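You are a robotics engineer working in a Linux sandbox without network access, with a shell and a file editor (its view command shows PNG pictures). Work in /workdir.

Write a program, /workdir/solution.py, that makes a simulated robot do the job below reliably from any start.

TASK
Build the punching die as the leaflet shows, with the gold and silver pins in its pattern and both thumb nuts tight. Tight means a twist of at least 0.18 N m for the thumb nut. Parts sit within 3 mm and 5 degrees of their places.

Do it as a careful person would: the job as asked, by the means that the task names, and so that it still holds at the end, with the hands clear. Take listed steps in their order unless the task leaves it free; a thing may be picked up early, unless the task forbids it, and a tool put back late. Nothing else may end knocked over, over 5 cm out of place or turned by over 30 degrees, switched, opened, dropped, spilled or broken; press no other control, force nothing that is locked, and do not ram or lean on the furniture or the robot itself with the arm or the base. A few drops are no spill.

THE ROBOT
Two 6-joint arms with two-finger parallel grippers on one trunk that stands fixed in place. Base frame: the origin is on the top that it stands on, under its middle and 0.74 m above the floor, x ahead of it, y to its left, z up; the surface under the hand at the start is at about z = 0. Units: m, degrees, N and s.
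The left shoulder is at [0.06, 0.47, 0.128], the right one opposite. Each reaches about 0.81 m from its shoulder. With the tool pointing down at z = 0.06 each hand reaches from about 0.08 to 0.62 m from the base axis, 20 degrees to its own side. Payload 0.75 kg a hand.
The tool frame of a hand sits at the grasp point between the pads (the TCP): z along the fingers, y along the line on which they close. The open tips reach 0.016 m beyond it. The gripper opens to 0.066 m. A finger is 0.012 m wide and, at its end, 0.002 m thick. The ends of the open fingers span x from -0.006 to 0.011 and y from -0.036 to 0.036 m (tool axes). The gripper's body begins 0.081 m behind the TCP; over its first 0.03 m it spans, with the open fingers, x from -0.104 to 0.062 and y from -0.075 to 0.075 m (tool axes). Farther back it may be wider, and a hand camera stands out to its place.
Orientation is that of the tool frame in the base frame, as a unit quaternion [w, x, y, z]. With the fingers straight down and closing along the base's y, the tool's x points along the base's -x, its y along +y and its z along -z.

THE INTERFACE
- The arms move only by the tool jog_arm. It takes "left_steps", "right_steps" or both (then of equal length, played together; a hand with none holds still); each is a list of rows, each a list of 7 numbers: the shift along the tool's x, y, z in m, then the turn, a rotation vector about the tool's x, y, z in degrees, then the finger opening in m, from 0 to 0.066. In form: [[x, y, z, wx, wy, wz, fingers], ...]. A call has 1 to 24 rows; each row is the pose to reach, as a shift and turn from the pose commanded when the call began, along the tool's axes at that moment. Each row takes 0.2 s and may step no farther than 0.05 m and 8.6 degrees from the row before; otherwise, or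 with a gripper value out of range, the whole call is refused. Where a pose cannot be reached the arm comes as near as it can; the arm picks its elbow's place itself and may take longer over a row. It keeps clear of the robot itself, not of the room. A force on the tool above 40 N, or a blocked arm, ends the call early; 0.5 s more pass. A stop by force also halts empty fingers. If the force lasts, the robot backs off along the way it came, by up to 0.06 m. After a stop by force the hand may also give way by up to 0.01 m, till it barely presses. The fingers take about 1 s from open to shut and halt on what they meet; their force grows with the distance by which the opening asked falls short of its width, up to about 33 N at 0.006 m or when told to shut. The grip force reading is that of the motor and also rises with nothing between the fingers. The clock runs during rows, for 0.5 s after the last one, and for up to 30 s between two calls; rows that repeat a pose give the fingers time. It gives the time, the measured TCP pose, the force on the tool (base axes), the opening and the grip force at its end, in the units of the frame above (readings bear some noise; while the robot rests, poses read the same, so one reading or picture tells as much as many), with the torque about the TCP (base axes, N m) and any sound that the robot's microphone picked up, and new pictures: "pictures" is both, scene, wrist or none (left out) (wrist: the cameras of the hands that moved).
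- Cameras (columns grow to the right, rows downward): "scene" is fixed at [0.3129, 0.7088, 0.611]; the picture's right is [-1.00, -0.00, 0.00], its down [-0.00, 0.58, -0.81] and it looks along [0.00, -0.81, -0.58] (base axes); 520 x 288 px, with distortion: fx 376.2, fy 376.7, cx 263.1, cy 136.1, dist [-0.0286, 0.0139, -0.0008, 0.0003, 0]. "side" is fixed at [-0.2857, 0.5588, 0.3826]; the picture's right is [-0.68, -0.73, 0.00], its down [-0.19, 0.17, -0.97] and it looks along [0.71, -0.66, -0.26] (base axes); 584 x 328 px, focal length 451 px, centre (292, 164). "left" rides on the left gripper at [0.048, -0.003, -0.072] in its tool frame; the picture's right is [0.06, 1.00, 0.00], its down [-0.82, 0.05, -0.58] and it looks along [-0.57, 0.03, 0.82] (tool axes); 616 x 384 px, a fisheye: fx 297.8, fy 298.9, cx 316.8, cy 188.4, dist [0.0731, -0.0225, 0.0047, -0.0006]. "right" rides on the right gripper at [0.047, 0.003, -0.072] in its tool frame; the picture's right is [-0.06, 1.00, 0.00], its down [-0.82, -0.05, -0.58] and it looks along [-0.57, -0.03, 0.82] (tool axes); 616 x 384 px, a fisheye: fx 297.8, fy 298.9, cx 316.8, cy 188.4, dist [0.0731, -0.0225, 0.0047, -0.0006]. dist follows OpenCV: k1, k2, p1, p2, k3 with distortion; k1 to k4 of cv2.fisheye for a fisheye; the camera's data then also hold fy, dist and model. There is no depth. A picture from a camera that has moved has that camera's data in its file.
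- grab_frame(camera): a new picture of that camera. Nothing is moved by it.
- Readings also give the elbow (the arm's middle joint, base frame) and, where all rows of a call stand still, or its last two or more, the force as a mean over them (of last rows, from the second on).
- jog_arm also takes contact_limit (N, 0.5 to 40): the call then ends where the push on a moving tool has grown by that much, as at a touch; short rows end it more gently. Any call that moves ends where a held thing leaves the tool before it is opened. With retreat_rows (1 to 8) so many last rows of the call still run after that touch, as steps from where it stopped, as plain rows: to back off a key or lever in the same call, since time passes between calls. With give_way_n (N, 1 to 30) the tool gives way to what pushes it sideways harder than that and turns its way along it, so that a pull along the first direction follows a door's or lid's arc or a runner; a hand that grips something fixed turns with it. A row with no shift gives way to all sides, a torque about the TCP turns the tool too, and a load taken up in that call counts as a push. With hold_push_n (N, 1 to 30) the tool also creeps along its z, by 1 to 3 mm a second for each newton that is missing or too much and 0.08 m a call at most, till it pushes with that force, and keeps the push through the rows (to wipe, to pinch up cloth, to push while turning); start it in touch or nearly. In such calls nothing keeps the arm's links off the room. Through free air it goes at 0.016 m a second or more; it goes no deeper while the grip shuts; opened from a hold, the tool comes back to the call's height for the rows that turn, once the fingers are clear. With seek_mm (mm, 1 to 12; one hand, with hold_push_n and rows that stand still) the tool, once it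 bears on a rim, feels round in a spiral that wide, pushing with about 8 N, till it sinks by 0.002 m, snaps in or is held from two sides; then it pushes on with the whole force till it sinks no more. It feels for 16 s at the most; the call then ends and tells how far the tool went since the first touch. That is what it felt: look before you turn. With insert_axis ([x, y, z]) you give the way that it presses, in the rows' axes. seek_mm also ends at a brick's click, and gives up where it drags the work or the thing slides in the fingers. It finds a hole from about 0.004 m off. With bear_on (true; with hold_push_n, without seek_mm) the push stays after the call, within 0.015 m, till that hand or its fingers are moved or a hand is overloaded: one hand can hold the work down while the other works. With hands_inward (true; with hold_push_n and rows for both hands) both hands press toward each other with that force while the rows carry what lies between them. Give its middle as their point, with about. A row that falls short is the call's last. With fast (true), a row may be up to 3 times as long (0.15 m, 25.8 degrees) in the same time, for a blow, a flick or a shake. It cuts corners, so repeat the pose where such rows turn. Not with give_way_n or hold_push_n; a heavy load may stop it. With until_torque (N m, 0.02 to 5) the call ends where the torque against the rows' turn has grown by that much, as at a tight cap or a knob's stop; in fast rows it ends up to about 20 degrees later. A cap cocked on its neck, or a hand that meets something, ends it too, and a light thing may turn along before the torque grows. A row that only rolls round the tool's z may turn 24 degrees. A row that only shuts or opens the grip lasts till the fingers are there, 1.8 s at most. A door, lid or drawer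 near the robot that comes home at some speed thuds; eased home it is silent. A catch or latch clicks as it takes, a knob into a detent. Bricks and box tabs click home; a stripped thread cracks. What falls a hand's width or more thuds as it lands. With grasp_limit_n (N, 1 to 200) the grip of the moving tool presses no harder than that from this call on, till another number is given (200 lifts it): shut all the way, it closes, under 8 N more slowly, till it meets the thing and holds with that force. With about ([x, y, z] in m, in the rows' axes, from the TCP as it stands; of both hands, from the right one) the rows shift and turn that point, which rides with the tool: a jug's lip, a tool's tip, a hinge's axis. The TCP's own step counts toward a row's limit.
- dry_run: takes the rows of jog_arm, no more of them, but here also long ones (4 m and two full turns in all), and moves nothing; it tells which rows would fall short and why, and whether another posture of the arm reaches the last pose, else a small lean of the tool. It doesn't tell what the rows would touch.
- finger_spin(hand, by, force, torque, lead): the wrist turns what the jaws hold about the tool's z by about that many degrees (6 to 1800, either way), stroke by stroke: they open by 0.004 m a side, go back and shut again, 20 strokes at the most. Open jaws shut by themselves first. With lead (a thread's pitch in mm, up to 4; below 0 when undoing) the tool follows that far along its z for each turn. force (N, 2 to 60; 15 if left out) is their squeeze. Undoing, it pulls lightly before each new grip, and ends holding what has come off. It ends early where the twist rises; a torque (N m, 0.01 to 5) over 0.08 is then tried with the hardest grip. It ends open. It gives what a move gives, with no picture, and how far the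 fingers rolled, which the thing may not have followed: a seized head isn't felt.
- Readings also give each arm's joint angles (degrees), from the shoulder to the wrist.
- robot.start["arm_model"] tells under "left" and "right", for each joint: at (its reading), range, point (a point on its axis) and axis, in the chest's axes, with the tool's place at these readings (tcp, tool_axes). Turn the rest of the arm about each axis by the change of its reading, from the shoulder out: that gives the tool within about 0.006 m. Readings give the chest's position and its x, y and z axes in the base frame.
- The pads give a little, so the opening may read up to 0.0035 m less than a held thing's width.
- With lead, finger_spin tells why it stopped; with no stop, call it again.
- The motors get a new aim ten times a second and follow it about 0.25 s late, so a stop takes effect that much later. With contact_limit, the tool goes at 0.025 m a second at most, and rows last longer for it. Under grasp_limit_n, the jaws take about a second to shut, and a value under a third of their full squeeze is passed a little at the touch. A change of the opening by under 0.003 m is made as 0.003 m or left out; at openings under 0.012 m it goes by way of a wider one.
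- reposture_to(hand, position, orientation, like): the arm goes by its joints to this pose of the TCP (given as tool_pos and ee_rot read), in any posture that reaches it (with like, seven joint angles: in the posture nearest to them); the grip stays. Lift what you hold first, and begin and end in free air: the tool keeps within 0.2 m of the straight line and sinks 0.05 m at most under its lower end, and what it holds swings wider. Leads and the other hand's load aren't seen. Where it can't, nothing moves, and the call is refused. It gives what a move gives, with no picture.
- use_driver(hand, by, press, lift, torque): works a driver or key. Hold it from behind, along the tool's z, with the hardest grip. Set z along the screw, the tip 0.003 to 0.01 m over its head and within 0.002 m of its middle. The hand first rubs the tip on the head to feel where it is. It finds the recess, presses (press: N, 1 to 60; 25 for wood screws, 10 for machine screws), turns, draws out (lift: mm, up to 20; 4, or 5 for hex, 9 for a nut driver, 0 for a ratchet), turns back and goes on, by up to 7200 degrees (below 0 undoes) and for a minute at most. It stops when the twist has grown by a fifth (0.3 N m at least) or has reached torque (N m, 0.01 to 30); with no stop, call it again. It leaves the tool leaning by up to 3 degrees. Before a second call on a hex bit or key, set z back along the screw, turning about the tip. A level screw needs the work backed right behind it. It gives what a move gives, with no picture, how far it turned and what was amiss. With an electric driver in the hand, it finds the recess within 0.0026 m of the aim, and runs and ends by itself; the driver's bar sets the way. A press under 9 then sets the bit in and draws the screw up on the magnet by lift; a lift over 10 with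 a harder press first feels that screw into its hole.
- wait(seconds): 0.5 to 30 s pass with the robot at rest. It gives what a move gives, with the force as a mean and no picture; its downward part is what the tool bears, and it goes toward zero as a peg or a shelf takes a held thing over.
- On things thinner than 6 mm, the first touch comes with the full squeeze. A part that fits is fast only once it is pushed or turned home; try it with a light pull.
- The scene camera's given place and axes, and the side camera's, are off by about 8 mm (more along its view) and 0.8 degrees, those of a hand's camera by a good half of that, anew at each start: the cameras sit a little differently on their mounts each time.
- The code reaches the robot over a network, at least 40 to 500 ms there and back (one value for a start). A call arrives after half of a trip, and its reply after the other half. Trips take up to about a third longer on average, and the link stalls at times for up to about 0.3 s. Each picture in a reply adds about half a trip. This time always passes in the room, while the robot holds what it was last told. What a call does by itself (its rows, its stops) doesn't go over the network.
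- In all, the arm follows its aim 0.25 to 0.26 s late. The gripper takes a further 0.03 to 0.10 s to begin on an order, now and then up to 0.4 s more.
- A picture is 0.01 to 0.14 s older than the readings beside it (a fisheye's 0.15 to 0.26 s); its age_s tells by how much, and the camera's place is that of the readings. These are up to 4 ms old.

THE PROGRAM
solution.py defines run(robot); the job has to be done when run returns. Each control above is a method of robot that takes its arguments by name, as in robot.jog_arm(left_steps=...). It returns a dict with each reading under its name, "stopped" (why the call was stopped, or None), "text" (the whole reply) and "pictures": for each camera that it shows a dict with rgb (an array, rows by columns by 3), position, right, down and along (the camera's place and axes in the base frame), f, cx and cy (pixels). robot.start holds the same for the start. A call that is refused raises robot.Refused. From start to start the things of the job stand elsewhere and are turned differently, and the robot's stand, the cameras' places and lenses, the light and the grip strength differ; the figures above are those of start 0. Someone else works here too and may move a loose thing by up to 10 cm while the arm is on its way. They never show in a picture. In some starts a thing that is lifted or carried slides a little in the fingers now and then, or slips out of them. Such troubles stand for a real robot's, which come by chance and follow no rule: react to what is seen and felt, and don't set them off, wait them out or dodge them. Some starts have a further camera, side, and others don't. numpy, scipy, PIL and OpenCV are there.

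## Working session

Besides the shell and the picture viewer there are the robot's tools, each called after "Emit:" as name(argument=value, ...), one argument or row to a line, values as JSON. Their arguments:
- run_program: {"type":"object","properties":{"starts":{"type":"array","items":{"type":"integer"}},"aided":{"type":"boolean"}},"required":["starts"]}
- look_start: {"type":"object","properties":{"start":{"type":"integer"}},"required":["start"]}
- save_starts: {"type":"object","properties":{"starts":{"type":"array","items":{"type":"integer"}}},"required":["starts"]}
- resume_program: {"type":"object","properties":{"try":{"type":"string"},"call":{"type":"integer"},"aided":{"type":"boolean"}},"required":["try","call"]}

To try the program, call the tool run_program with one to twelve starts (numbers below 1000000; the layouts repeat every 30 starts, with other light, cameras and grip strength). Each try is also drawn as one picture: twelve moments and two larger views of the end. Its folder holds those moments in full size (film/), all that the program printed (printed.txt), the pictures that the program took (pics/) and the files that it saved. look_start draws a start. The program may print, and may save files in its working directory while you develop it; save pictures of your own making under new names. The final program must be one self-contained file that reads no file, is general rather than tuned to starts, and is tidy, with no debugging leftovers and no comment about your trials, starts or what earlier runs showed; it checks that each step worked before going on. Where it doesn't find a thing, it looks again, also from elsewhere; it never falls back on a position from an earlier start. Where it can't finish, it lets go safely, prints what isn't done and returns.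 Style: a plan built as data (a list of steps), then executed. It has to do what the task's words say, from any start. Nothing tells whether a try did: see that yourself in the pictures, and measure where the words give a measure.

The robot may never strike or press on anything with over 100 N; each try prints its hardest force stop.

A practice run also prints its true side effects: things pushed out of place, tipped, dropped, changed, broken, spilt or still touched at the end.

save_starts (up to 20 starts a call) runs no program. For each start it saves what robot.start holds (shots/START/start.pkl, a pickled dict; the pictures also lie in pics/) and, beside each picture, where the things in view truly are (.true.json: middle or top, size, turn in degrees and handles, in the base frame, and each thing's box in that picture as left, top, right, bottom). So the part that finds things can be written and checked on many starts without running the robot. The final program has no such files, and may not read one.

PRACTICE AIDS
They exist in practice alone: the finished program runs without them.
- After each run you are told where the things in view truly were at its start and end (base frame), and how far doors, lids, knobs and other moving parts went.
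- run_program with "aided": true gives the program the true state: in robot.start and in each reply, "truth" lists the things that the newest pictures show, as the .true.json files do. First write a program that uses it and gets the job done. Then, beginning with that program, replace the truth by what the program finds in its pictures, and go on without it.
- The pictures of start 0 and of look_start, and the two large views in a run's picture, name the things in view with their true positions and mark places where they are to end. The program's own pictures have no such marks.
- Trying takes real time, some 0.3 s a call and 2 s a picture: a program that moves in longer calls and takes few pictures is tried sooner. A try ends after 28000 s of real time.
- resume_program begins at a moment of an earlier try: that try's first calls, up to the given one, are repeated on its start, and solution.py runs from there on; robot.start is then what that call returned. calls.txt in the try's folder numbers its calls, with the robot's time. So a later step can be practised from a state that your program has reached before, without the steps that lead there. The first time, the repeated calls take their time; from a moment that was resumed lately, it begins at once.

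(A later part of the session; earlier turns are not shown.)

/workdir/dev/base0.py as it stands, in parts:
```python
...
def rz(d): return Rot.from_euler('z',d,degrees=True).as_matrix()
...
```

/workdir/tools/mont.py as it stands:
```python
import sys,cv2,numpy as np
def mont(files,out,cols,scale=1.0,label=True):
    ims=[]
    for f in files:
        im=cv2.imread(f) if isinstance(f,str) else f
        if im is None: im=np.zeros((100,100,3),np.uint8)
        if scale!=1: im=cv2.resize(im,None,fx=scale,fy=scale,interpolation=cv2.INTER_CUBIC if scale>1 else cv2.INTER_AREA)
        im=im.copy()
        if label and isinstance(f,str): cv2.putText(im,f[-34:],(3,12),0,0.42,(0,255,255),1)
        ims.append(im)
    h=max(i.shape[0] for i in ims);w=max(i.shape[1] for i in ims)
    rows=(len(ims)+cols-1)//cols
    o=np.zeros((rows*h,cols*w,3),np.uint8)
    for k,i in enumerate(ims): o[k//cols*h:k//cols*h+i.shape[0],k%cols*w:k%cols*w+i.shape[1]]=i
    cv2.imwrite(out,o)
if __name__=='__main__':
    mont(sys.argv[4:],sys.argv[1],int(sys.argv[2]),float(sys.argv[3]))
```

View /workdir/v/a.png

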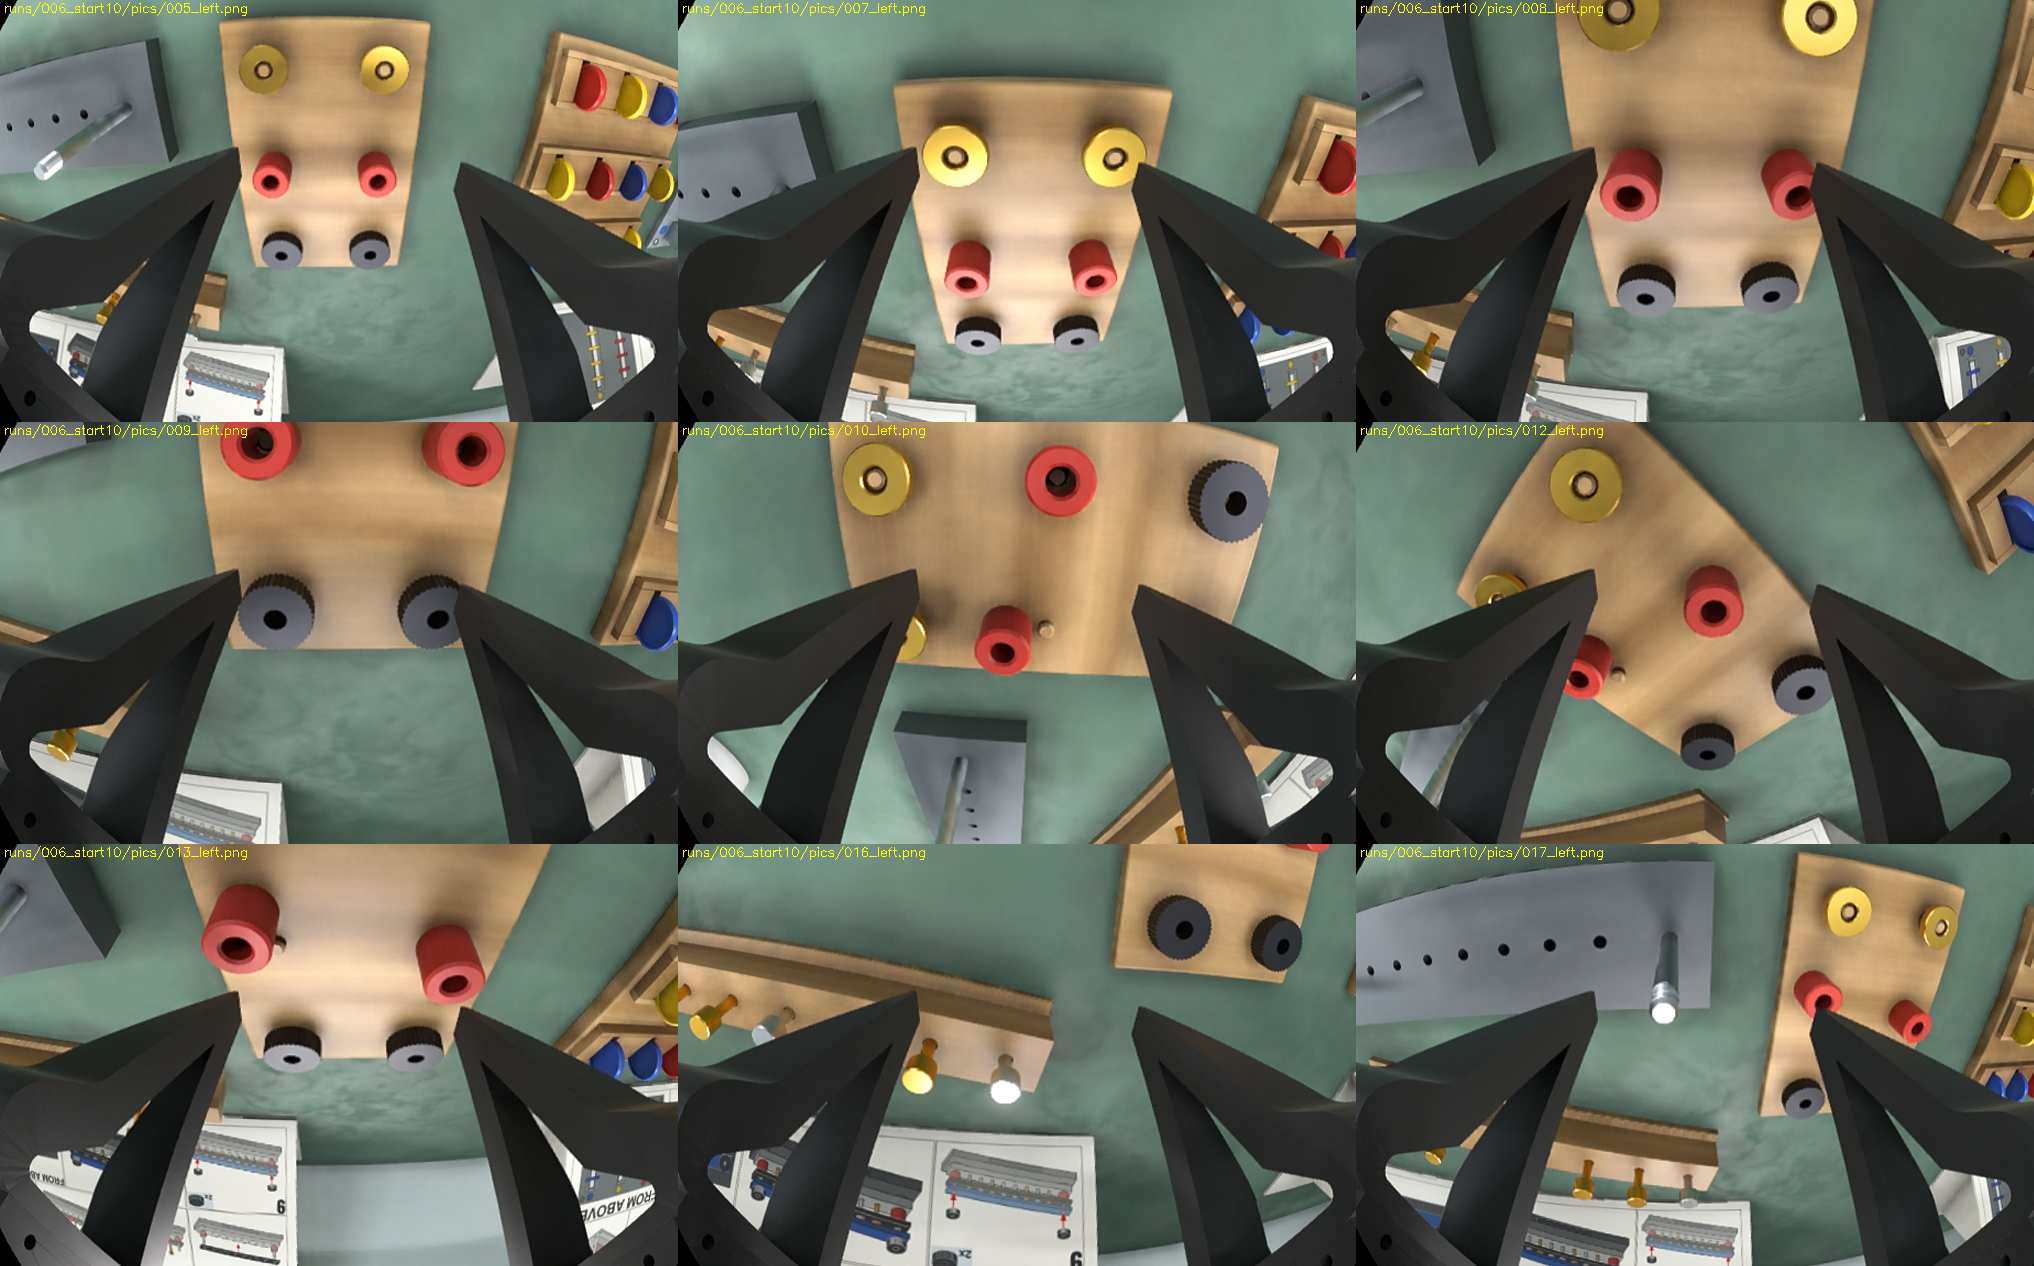

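View /workdir/v/b.png

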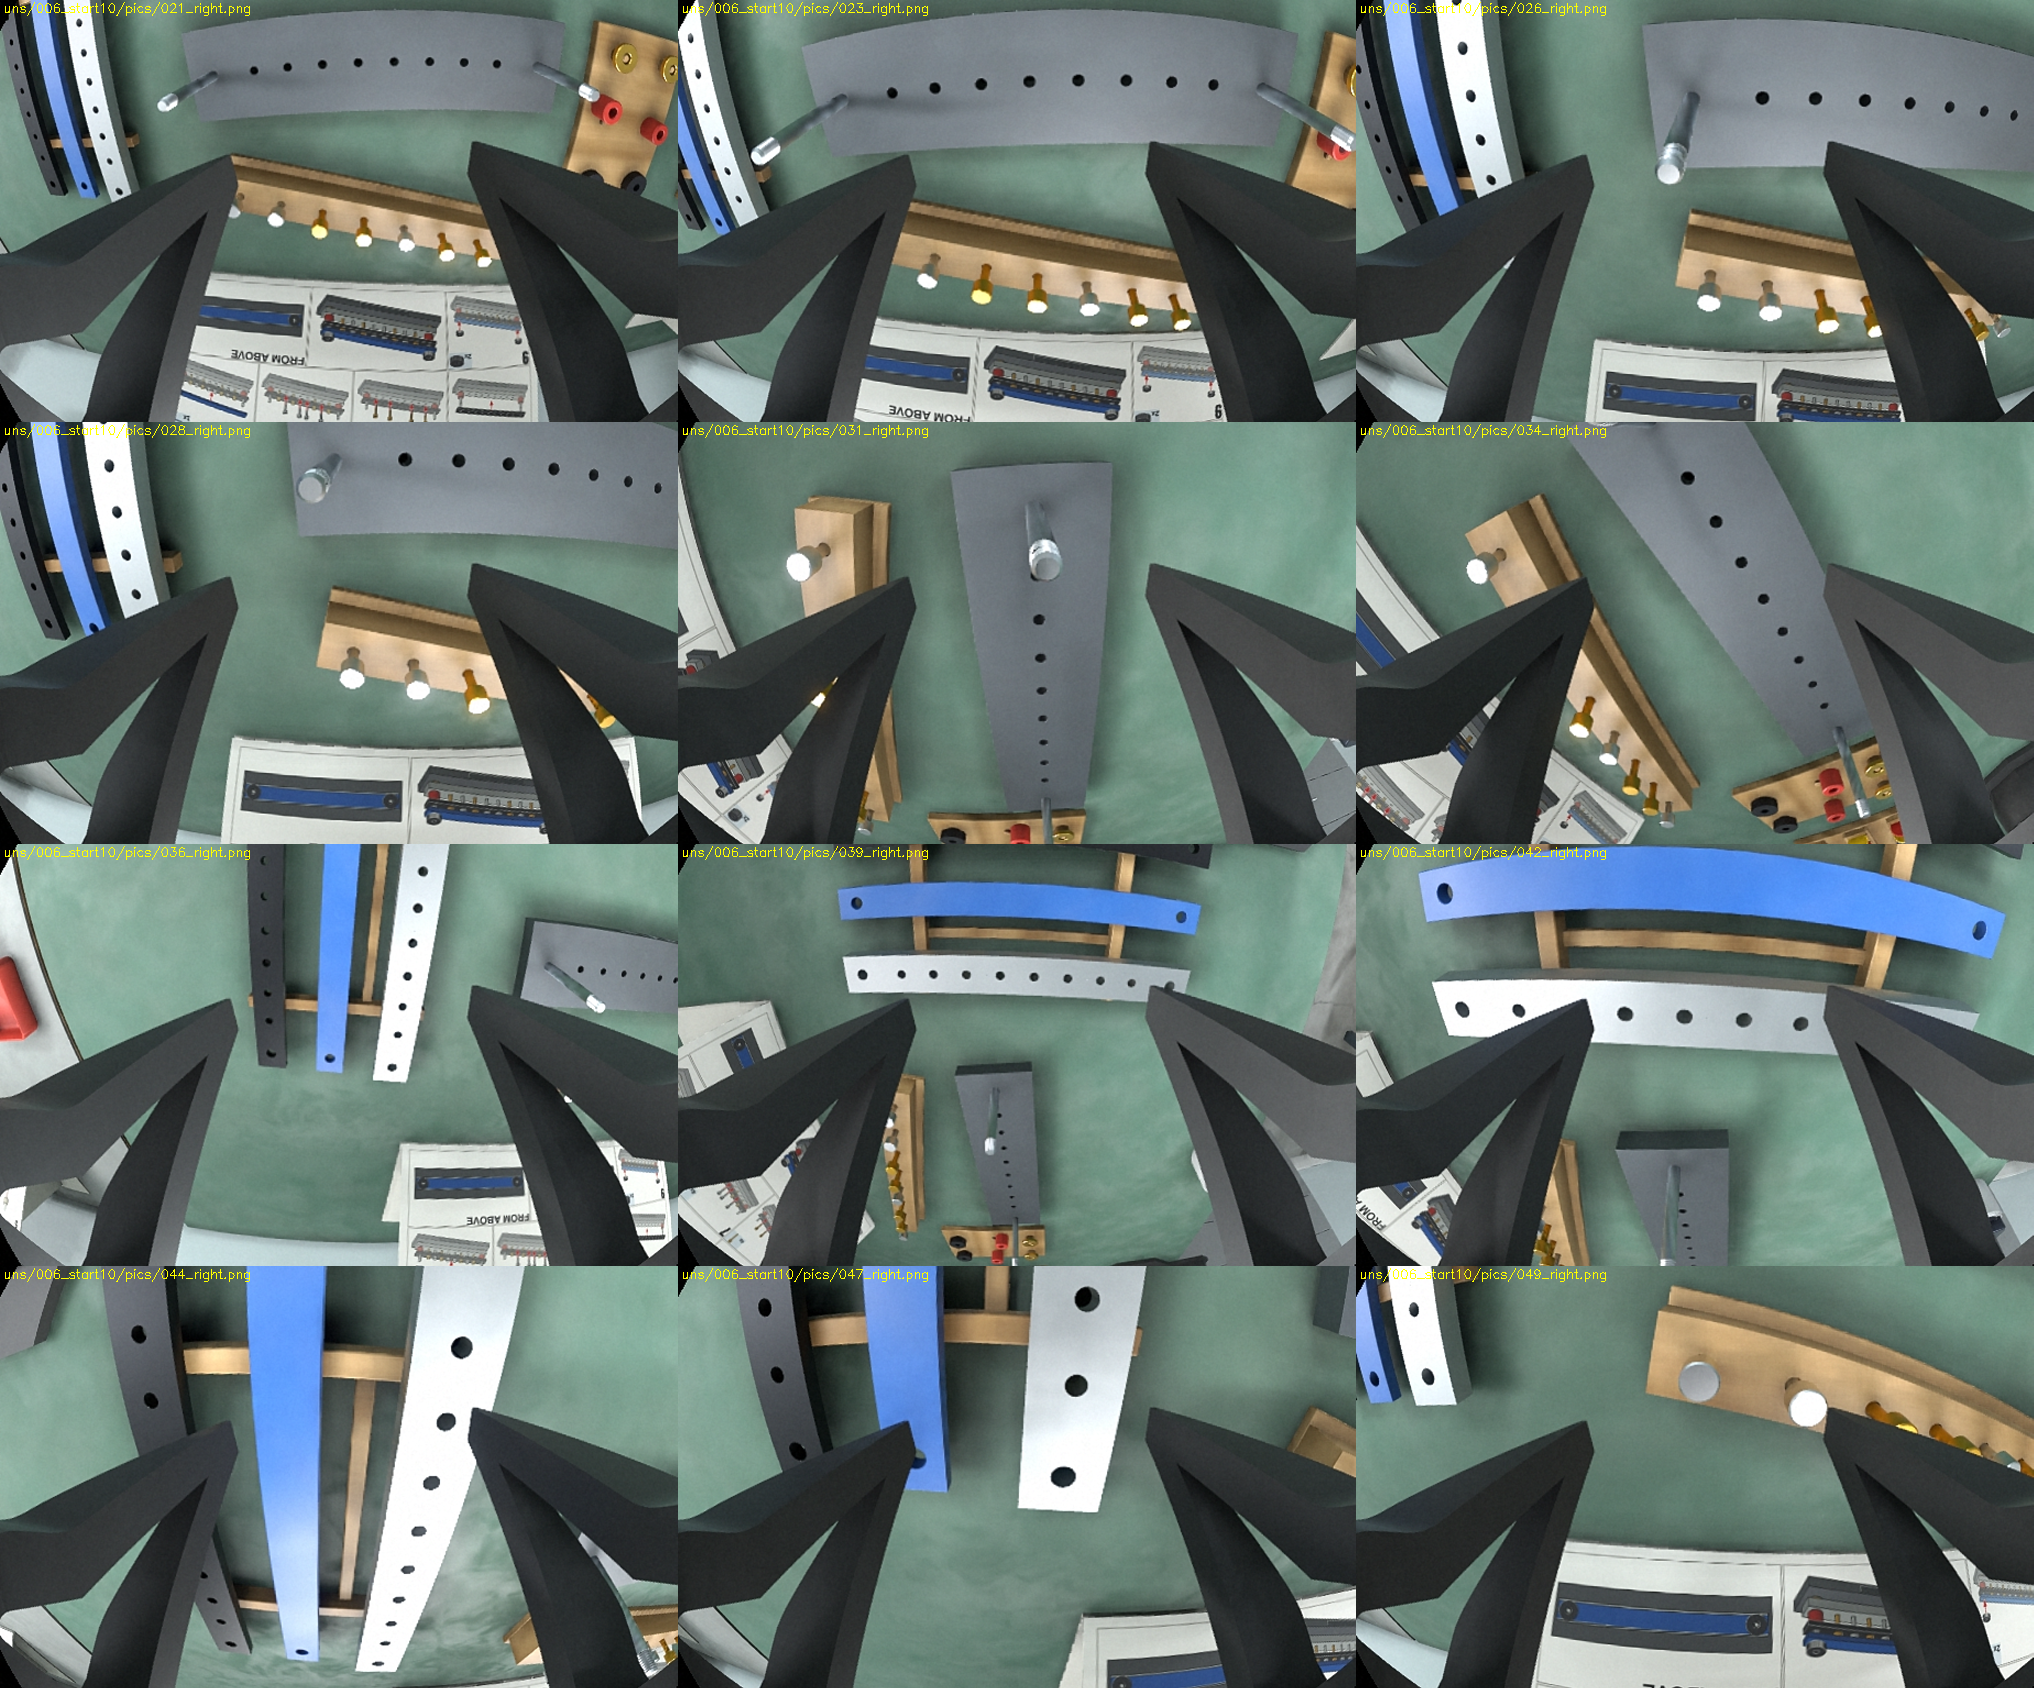

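```bash
cd /workdir; d=runs/006_start10; cat > /tmp/t.py <<'E'
exec(open('dev/base0.py').read())
L=pickle.load(open('runs/006_start10/log.pkl','rb'))
for e in L[:8]:
    o=e['o'];print(e['cp'],o['left_tool_pos'],o['left_ft_force'],[l for l in o['text'].split('\n') if 'sound' in l or 'heard' in l])
for e in L[-6:]: print(e['o']['right_grip_width'],e['o']['right_gripper_force'])
import sys;sys.path.insert(0,'tools')
from mont import mont
P='runs/006_start10/pics/'
def c(n,x,y,r=40): return cv2.resize(cv2.imread(P+n+'.png')[max(0,y-r):y+r,x-r:x+r],None,fx=5,fy=5,interpolation=cv2.INTER_CUBIC)
mont([c('010_left',180,52),c('010_left',348,54),c('010_left',502,72),c('010_left',315,198),c('005_left',55,140),c('016_left',222,205),c('016_left',297,215),c('026_right',285,135),c('047_right',350,190),c('044_right',130,90)],'v/a.png',5)
mont([P+n+'_right.png' for n in ('052','053','055','056','058','059')],'v/b.png',3,1.1)
a=cv2.imread('v/a.png');b=cv2.imread('v/b.png');b=(255*(b/255.)**0.6).astype(np.uint8);cv2.imwrite('v/a.png',np.vstack([a,b[:,:2000]]))
E
python3 /tmp/t.py; sed -n 2p $d/out.txt | cut -c1-500; tail -8 $d/out.txt
```

```text
[0.3  0.21 0.12] [0.2959, 0.2131, 0.1157] [-2.9, 2.8, -0.1] []
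[0.27 0.2  0.06] [0.2721, 0.1999, 0.0603] [0.6, -0.3, 2.1] []
[0.33 0.2  0.06] [0.3276, 0.2011, 0.0553] [-3.5, 2.0, -0.2] []
[0.39 0.2  0.06] [0.3856, 0.2016, 0.054] [-4.6, 3.0, -0.1] []
[0.33 0.2  0.07] [0.3284, 0.2017, 0.0555] [2.9, -3.9, -1.6] []
[0.33 0.24 0.07] [0.328, 0.2412, 0.0572] [3.3, -3.2, -1.1] []
[0.33 0.2  0.06] [0.3297, 0.2011, 0.0574] [0.8, -1.2, 1.0] []
[0.3  0.25 0.2 ] [0.2991, 0.25, 0.185] [0.8, -0.3, -2.4] []
0.0659 0.1
0.0449 0.1
0.03 0.0
0.0199 0.2
0.012 0.0
0.0 16.7
{'stopped': None, 'text': 'left hand would fall short: row 1 (row 1: the arm is stretched; short by 0.328 m and 0.0 degrees; no clear posture reaches the last pose from here)', 'left hand would fall short': 'row 1 (row 1: the arm is stretched; short by 0.328 m and 0.0 degrees; no clear posture reaches the last pose from here)', 'truth': [{'name': 'guide bar', 'centre': [0.268, -0.259, 0.019], 'size': [0.274, 0.03, 0.014], 'yaw': -6.0, 'tilt': 0, 'foot_top_z': [0.012, 0.026]}, {'name': 'pin carri
right_ft_force: [3.8, 4.3, 2.3]
right_moment: [-0.08, -0.01, 0.05]
right_grip_width: 0.0659
right_gripper_force: 0.0
right_joint angles: [59.1, 4.7, 0.0, 92.0, 0.1, 85.3, 59.0]
right_elbow: [0.1031, -0.398, 0.422]
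chest position: [0.0001, -0.0001, 0.128]
chest axes: [[1.0, 0.0, 0.0], [0.0, 1.0, 0.0], [0.0, 0.0, 1.0]]
```

View /workdir/v/a.png

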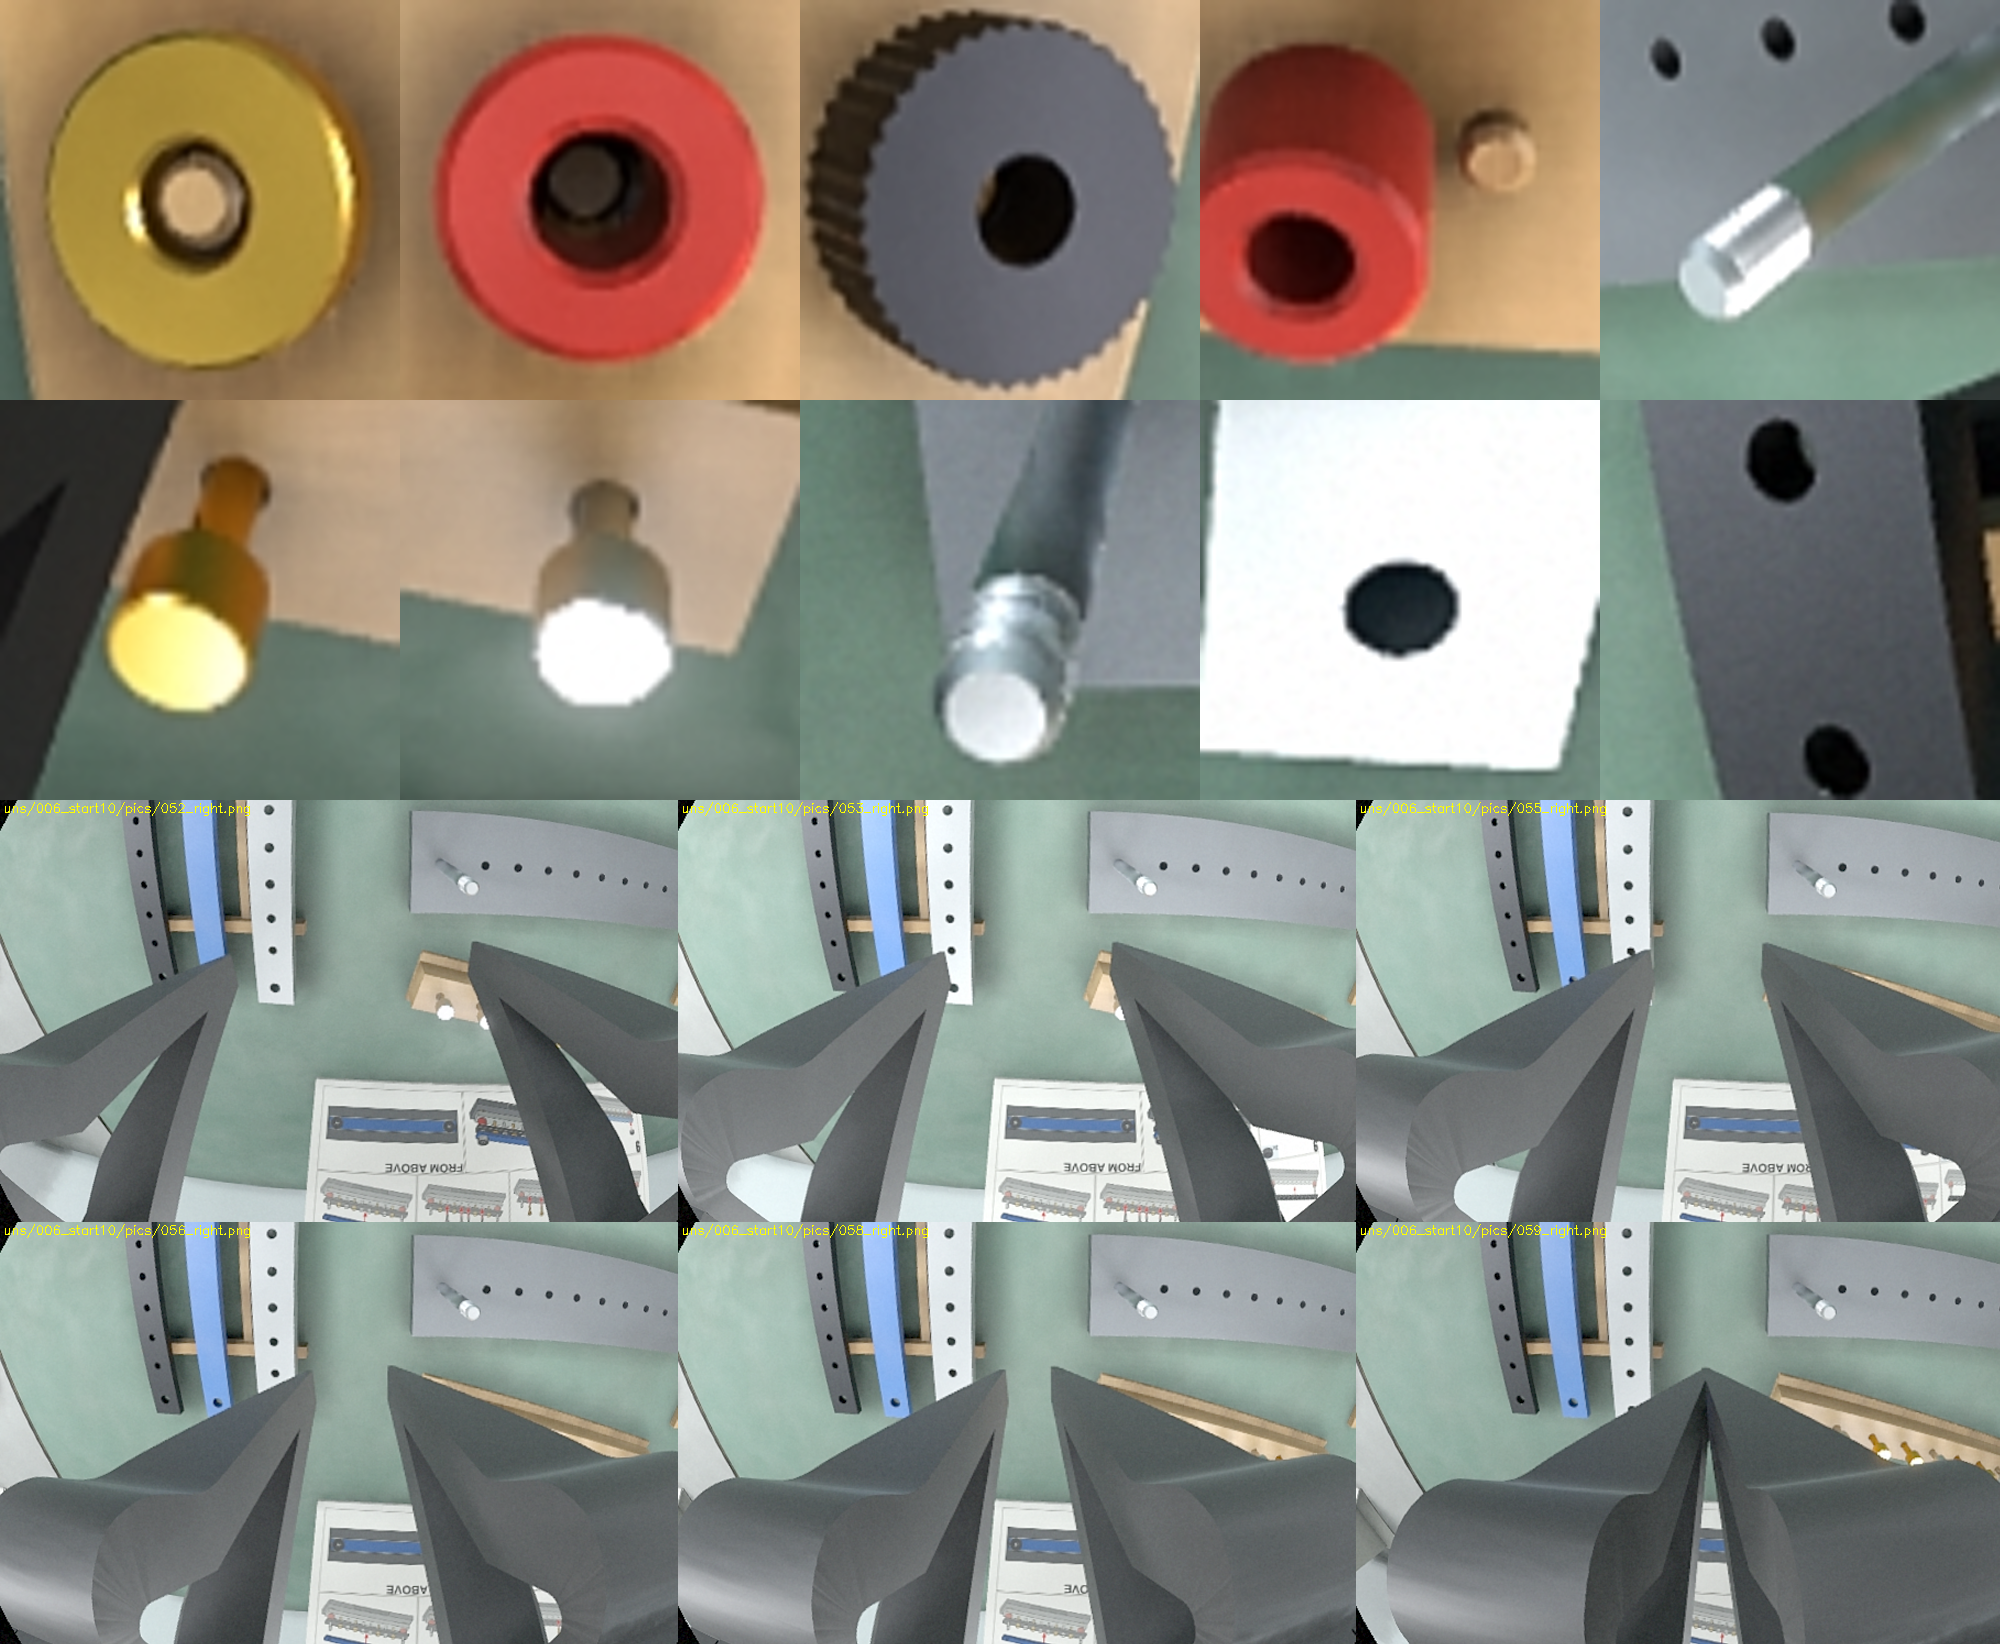

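```bash
cd /workdir
cat > dev/vis0.py <<'E'
def pose(p=(0,0,0),R=None):
    T=np.eye(4);T[:3,3]=p
    if R is not None: T[:3,:3]=R
    return T
def flat(x,y,z,yaw): return pose((x,y,z),rz(yaw))
def inv(T): return pose(-T[:3,:3].T@T[:3,3],T[:3,:3].T)
def app(T,P): return np.asarray(P)@T[:3,:3].T+T[:3,3]
def twist(x): return pose(x[:3],cv2.Rodrigues(np.radians(np.asarray(x[3:6],float)))[0])
class View:
    def __init__(s,pic):
        s.rgb=pic['rgb'];s.pic=pic
        U,_,V=np.linalg.svd(np.array([pic['right'],pic['down'],pic['along']]).T)
        s.T0=pose(pic['position'],U@V);s.T=s.T0.copy()
        s.f=np.array([pic['f'],pic.get('fy',pic['f'])]);s.c=np.array([pic['cx'],pic['cy']]);s.k=pic['dist']
        s.h,s.w=s.rgb.shape[:2]
        s.img=s.rgb.astype(np.float32)
    def proj(s,P):
        r=np.hypot(P[...,0],P[...,1])+1e-12;t=np.arctan2(r,P[...,2]);t2=t*t;k=s.k
        d=t*(1+t2*(k[0]+t2*(k[1]+t2*(k[2]+t2*k[3]))))
        return P[...,:2]*(d/r)[...,None]*s.f+s.c
    def ray(s,uv):
        x=(np.asarray(uv,float)-s.c)/s.f;d=np.hypot(x[...,0],x[...,1])+1e-12;t=d.copy();k=s.k
        for _ in range(8):
            t2=t*t;t=d/(1+t2*(k[0]+t2*(k[1]+t2*(k[2]+t2*k[3]))))
        return np.concatenate([x*(np.sin(t)/d)[...,None],np.cos(t)[...,None]],-1)
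    def ground(s,uv,z,T=None):
        T=s.T if T is None else T
        d=s.ray(uv)@T[:3,:3].T
        return T[:3,3]+d*((z-T[2,3])/d[...,2])[...,None]
    def px(s,P): return s.proj(app(inv(s.T),P))
def loadpic(f):
    import json
    j=json.load(open(f[:-4]+'.json'));j['rgb']=cv2.imread(f)[...,::-1].copy();return View(j)
E
cat > /tmp/t.py <<'E'
exec(open('dev/base0.py').read());exec(open('dev/vis0.py').read())
P='runs/006_start10/pics/'
import sys;sys.path.insert(0,'tools')
from mont import mont
def top(v,z,x0,x1,y0,y1,s=0.0005):
    X,Y=np.meshgrid(np.arange(x1,x0,-s),np.arange(y1,y0,-s),indexing='ij')
    uv=v.px(np.stack([X,Y,X*0+z],-1)).astype(np.float32)
    im=cv2.remap(v.rgb,uv[...,0],uv[...,1],cv2.INTER_CUBIC)[...,::-1].copy()
    for x in np.arange(0,1,0.05):
        r=int(round((x1-x)/s));im[max(r,0):max(r+1,0),::4]=255;cv2.putText(im,'%.2f'%x,(0,r),0,0.4,(0,255,255))
    for y in np.arange(-1,1,0.05):
        c=int(round((y1-y)/s));im[::4,max(c,0):max(c+1,0)]=255;cv2.putText(im,'%.2f'%y,(c,10),0,0.4,(0,255,255))
    return im
mont([top(loadpic(P+'021_right.png'),0.014,0.2,0.52,-0.22,0.2),top(loadpic(P+'039_right.png'),0.02,0.1,0.45,-0.42,-0.1),top(loadpic(P+'005_left.png'),0.01,0.2,0.5,0.05,0.35)],'v/a.png',3)
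E
python3 /tmp/t.py
```

```text
(no output)
```

View /workdir/v/a.png

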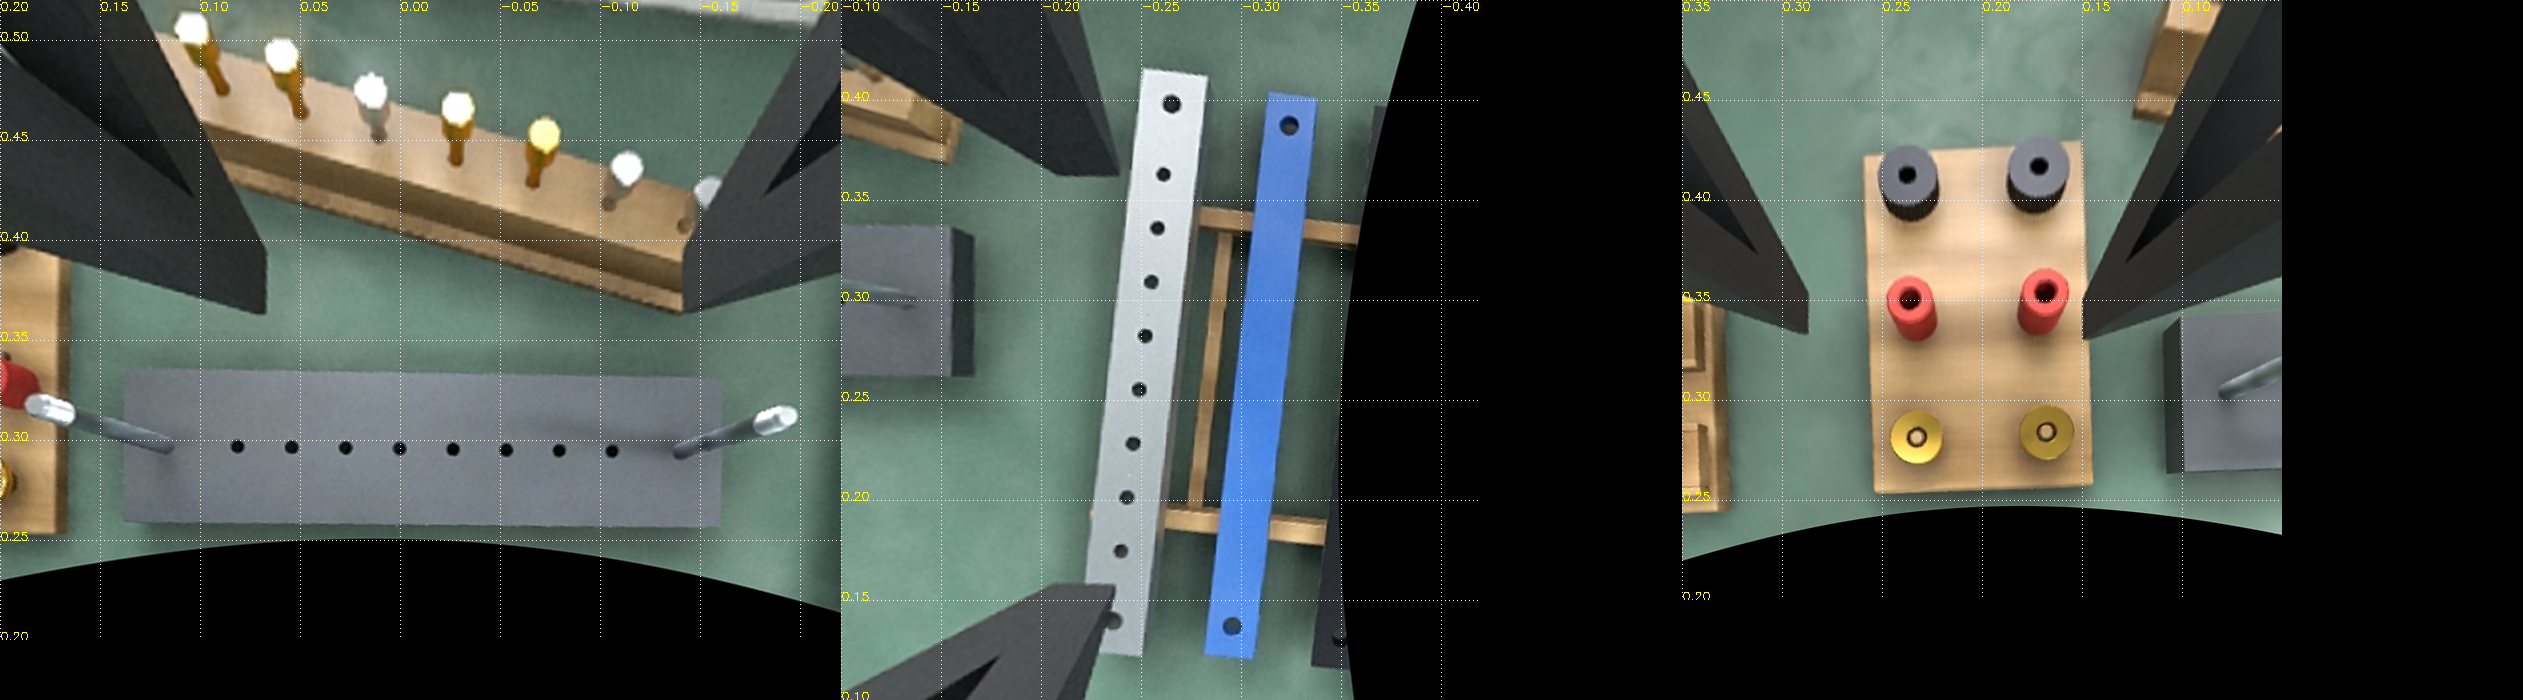

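```bash
cd /workdir; cat > dev/vis1.py <<'E'
class Shape:
    """Outline model: boxes (x0,x1,y0,y1,z0,z1), upright cylinders (x,y,r,z0,z1), dark holes (x,y,r,z)."""
    def __init__(s,boxes=(),cyls=(),holes=(),step=0.004,counts=None):
        s.boxes=np.array(boxes,float).reshape(-1,6);s.cyls=np.array(cyls,float).reshape(-1,5);s.holes=np.array(holes,float).reshape(-1,4)
        s.counts=[];it=iter(counts or ())
        def cnt(n):
            n=next(it) if counts else int(n);s.counts.append(n);return n
        P,D,A,B,K=[],[],[],[],[]
        def add(p,d,a,b,k):
            for L,v in ((P,p),(D,d),(A,a),(B,b)): L.append(np.broadcast_to(v,p.shape))
            K.append(np.full(len(p),k))
        E=np.eye(3)
        for b in s.boxes.reshape(-1,3,2):
            for i in range(3):
                j,k=(i+1)%3,(i+2)%3;n=cnt(max(2,(b[i,1]-b[i,0])/step))
                for u in (0,1):
                    for v in (0,1):
                        p=np.zeros((n,3));p[:,i]=b[i,0]+(b[i,1]-b[i,0])*(np.arange(n)+0.5)/n;p[:,j]=b[j,u];p[:,k]=b[k,v]
                        add(p,E[i],E[j]*(2*u-1),E[k]*(2*v-1),0)
        def circle(x,y,r,z):
            n=cnt(np.clip(r*3000,12,36));a=np.arange(n)*2*np.pi/n;o=np.stack([np.cos(a),np.sin(a),0*a],1)
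            return o*r+[x,y,z],np.cross(E[2],o),o
        for x,y,r,z0,z1 in s.cyls:
            for z,up in ((z0,-1),(z1,1)):
                p,d,o=circle(x,y,r,z);add(p,d,o,E[2]*up,0)
        for x,y,r,z in s.holes:
            p,d,o=circle(x,y,r,z);add(p,d,E[2],E[2],1)
        s.P,s.D,s.A,s.B,s.K=(np.concatenate(v) for v in (P,D,A,B,K))
        s.side=[]
        for c in s.cyls:
            n=cnt(max(2,(c[4]-c[3])/0.002));s.side+=[(*c[:3],c[3]+(c[4]-c[3])*(i+0.5)/n,g) for i in range(n) for g in (-1,1)]
        s.side=np.array(s.side).reshape(-1,5)
    def outline(s,eye):
        v=eye-s.P;ok=((v*s.A).sum(1)>0)|((v*s.B).sum(1)>0)
        c=s.side;e=eye[:2]-c[:,:2];a=np.arctan2(e[:,1],e[:,0])+c[:,4]*np.arccos(np.clip(c[:,2]/(np.hypot(*e.T)+1e-9),0,1))
        p=np.stack([c[:,0]+c[:,2]*np.cos(a),c[:,1]+c[:,2]*np.sin(a),c[:,3]],1)
        return np.vstack([s.P,p]),np.vstack([s.D,np.tile([0,0,1.],(len(p),1))]),np.r_[s.K,np.zeros(len(p),int)],np.r_[ok,np.ones(len(p),bool)]
    def hides(s,P,eye,m=0.0002):
        d=eye-P;d[np.abs(d)<1e-9]=1e-9;hit=np.zeros(len(P),bool)
        for b in s.boxes:
            t0=(b[0::2]+m-P)/d;t1=(b[1::2]-m-P)/d
            lo=np.minimum(t0,t1).max(1);hi=np.maximum(t0,t1).min(1);hit|=(hi>np.maximum(lo,0))&(lo<1)
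        for x,y,r,z0,z1 in s.cyls:
            q=P[:,:2]-[x,y];a=(d[:,:2]**2).sum(1);b=(q*d[:,:2]).sum(1)/a;w=b*b-((q*q).sum(1)-(r-m)**2)/a
            h=np.sqrt(np.maximum(w,0));t0=(z0+m-P[:,2])/d[:,2];t1=(z1-m-P[:,2])/d[:,2]
            lo=np.maximum(-b-h,np.minimum(t0,t1));hi=np.minimum(-b+h,np.maximum(t0,t1));hit|=(w>0)&(hi>np.maximum(lo,0))&(lo<1)
        # an edge that lies on a face of the same shape and inside it is no edge of its own
        return hit
def visible(view,bodies,k,mask):
    """bodies: list of (shape, T_cam_body)"""
    sh,T=bodies[k];P,D,K,ok=sh.outline(inv(T)[:3,3]);Pc=app(T,P);uv=view.proj(Pc)
    ok&=(uv[:,0]>3)&(uv[:,0]<view.w-4)&(uv[:,1]>3)&(uv[:,1]<view.h-4)&(Pc[:,2]>0.01)
    i=np.flatnonzero(ok)
    if mask is not None: i=i[mask[np.round(uv[i,1]).astype(int),np.round(uv[i,0]).astype(int)]==0]
    for s2,T2 in bodies:
        Ti=inv(T2);i=i[~s2.hides(app(Ti,Pc[i]),Ti[:3,3])]
    t=view.proj(app(T,P[i]+D[i]*1e-4))-uv[i];t/=np.linalg.norm(t,axis=1)[:,None]+1e-12
    return i,P[i],uv[i],np.stack([-t[:,1],t[:,0]],1),K[i]
def edges(view,uv,n,K,reach):
    """offset along n of the best edge near each sample, and its strength"""
    o=np.arange(-reach-1.5,reach+1.51,0.5);t=np.stack([n[:,1],-n[:,0]],1)
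    pr=0
    for a in (-1,0,1):
        m=(uv[:,None]+n[:,None]*o[None,:,None]+t[:,None]*a*np.where(K,0.5,1.0)[:,None,None]).astype(np.float32)
        pr=pr+cv2.remap(view.img,m[...,0],m[...,1],cv2.INTER_CUBIC,borderMode=cv2.BORDER_REPLICATE)/3
    g=(pr[:,4:]-pr[:,:-4]+pr[:,3:-1]-pr[:,1:-3])/3;o=o[2:-2]
    G=np.sqrt((g*g).mean(2));G=np.where(K[:,None]==1,g.mean(2),G)
    c=G[:,1:-1];pk=(c>=G[:,:-2])&(c>G[:,2:])&(c>1.5)
    sc=np.where(pk,np.sqrt(np.maximum(c,0))*np.exp(-0.5*(o[1:-1]/(0.6*reach))**2),0)
    j=sc.argmax(1);r=np.arange(len(j));a,b,d=G[r,j],G[r,j+1],G[r,j+2]
    return o[j+1]+0.25*(a-d)/np.minimum(a-2*b+d,-1e-6),np.where(sc[r,j]>0,b,0)
def darkmask(view):
    g=cv2.GaussianBlur(view.img.max(2),(0,0),1.5)
    m=np.zeros((view.h,view.w),np.uint8)
    return m
def draw(view,bodies,mask=None,scale=2,extra=None):
    im=cv2.resize(view.rgb[...,::-1],None,fx=scale,fy=scale,interpolation=cv2.INTER_CUBIC)
    for k in range(len(bodies)):
        i,P,uv,n,K=visible(view,bodies,k,mask)
        for u in uv: cv2.circle(im,tuple(np.round(((u+0.5)*scale-0.5)*16).astype(int).tolist()),12,(255,0,255),-1,cv2.LINE_AA,4)
    return im
E
cat > /tmp/t.py <<'E'
exec(open('dev/base0.py').read());exec(open('dev/vis0.py').read())
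P='runs/006_start10/pics/'
ims=[]
for n in ('052','055','058'):
    im=cv2.imread(P+n+'_right.png');im=(255*(im/255.)**0.6).astype(np.uint8)[110:,250:]
    im=cv2.resize(im,None,fx=2,fy=2,interpolation=cv2.INTER_CUBIC)
    for x in range(250,616,50): im[::6,(x-250)*2]=255;cv2.putText(im,str(x),((x-250)*2,10),0,0.4,(0,0,255))
    for y in range(150,384,50): im[(y-110)*2,::6]=255;cv2.putText(im,str(y),(0,(y-110)*2),0,0.4,(0,0,255))
    ims.append(im)
cv2.imwrite('v/a.png',np.hstack(ims))
E
python3 /tmp/t.py
```

```text
(no output)
```

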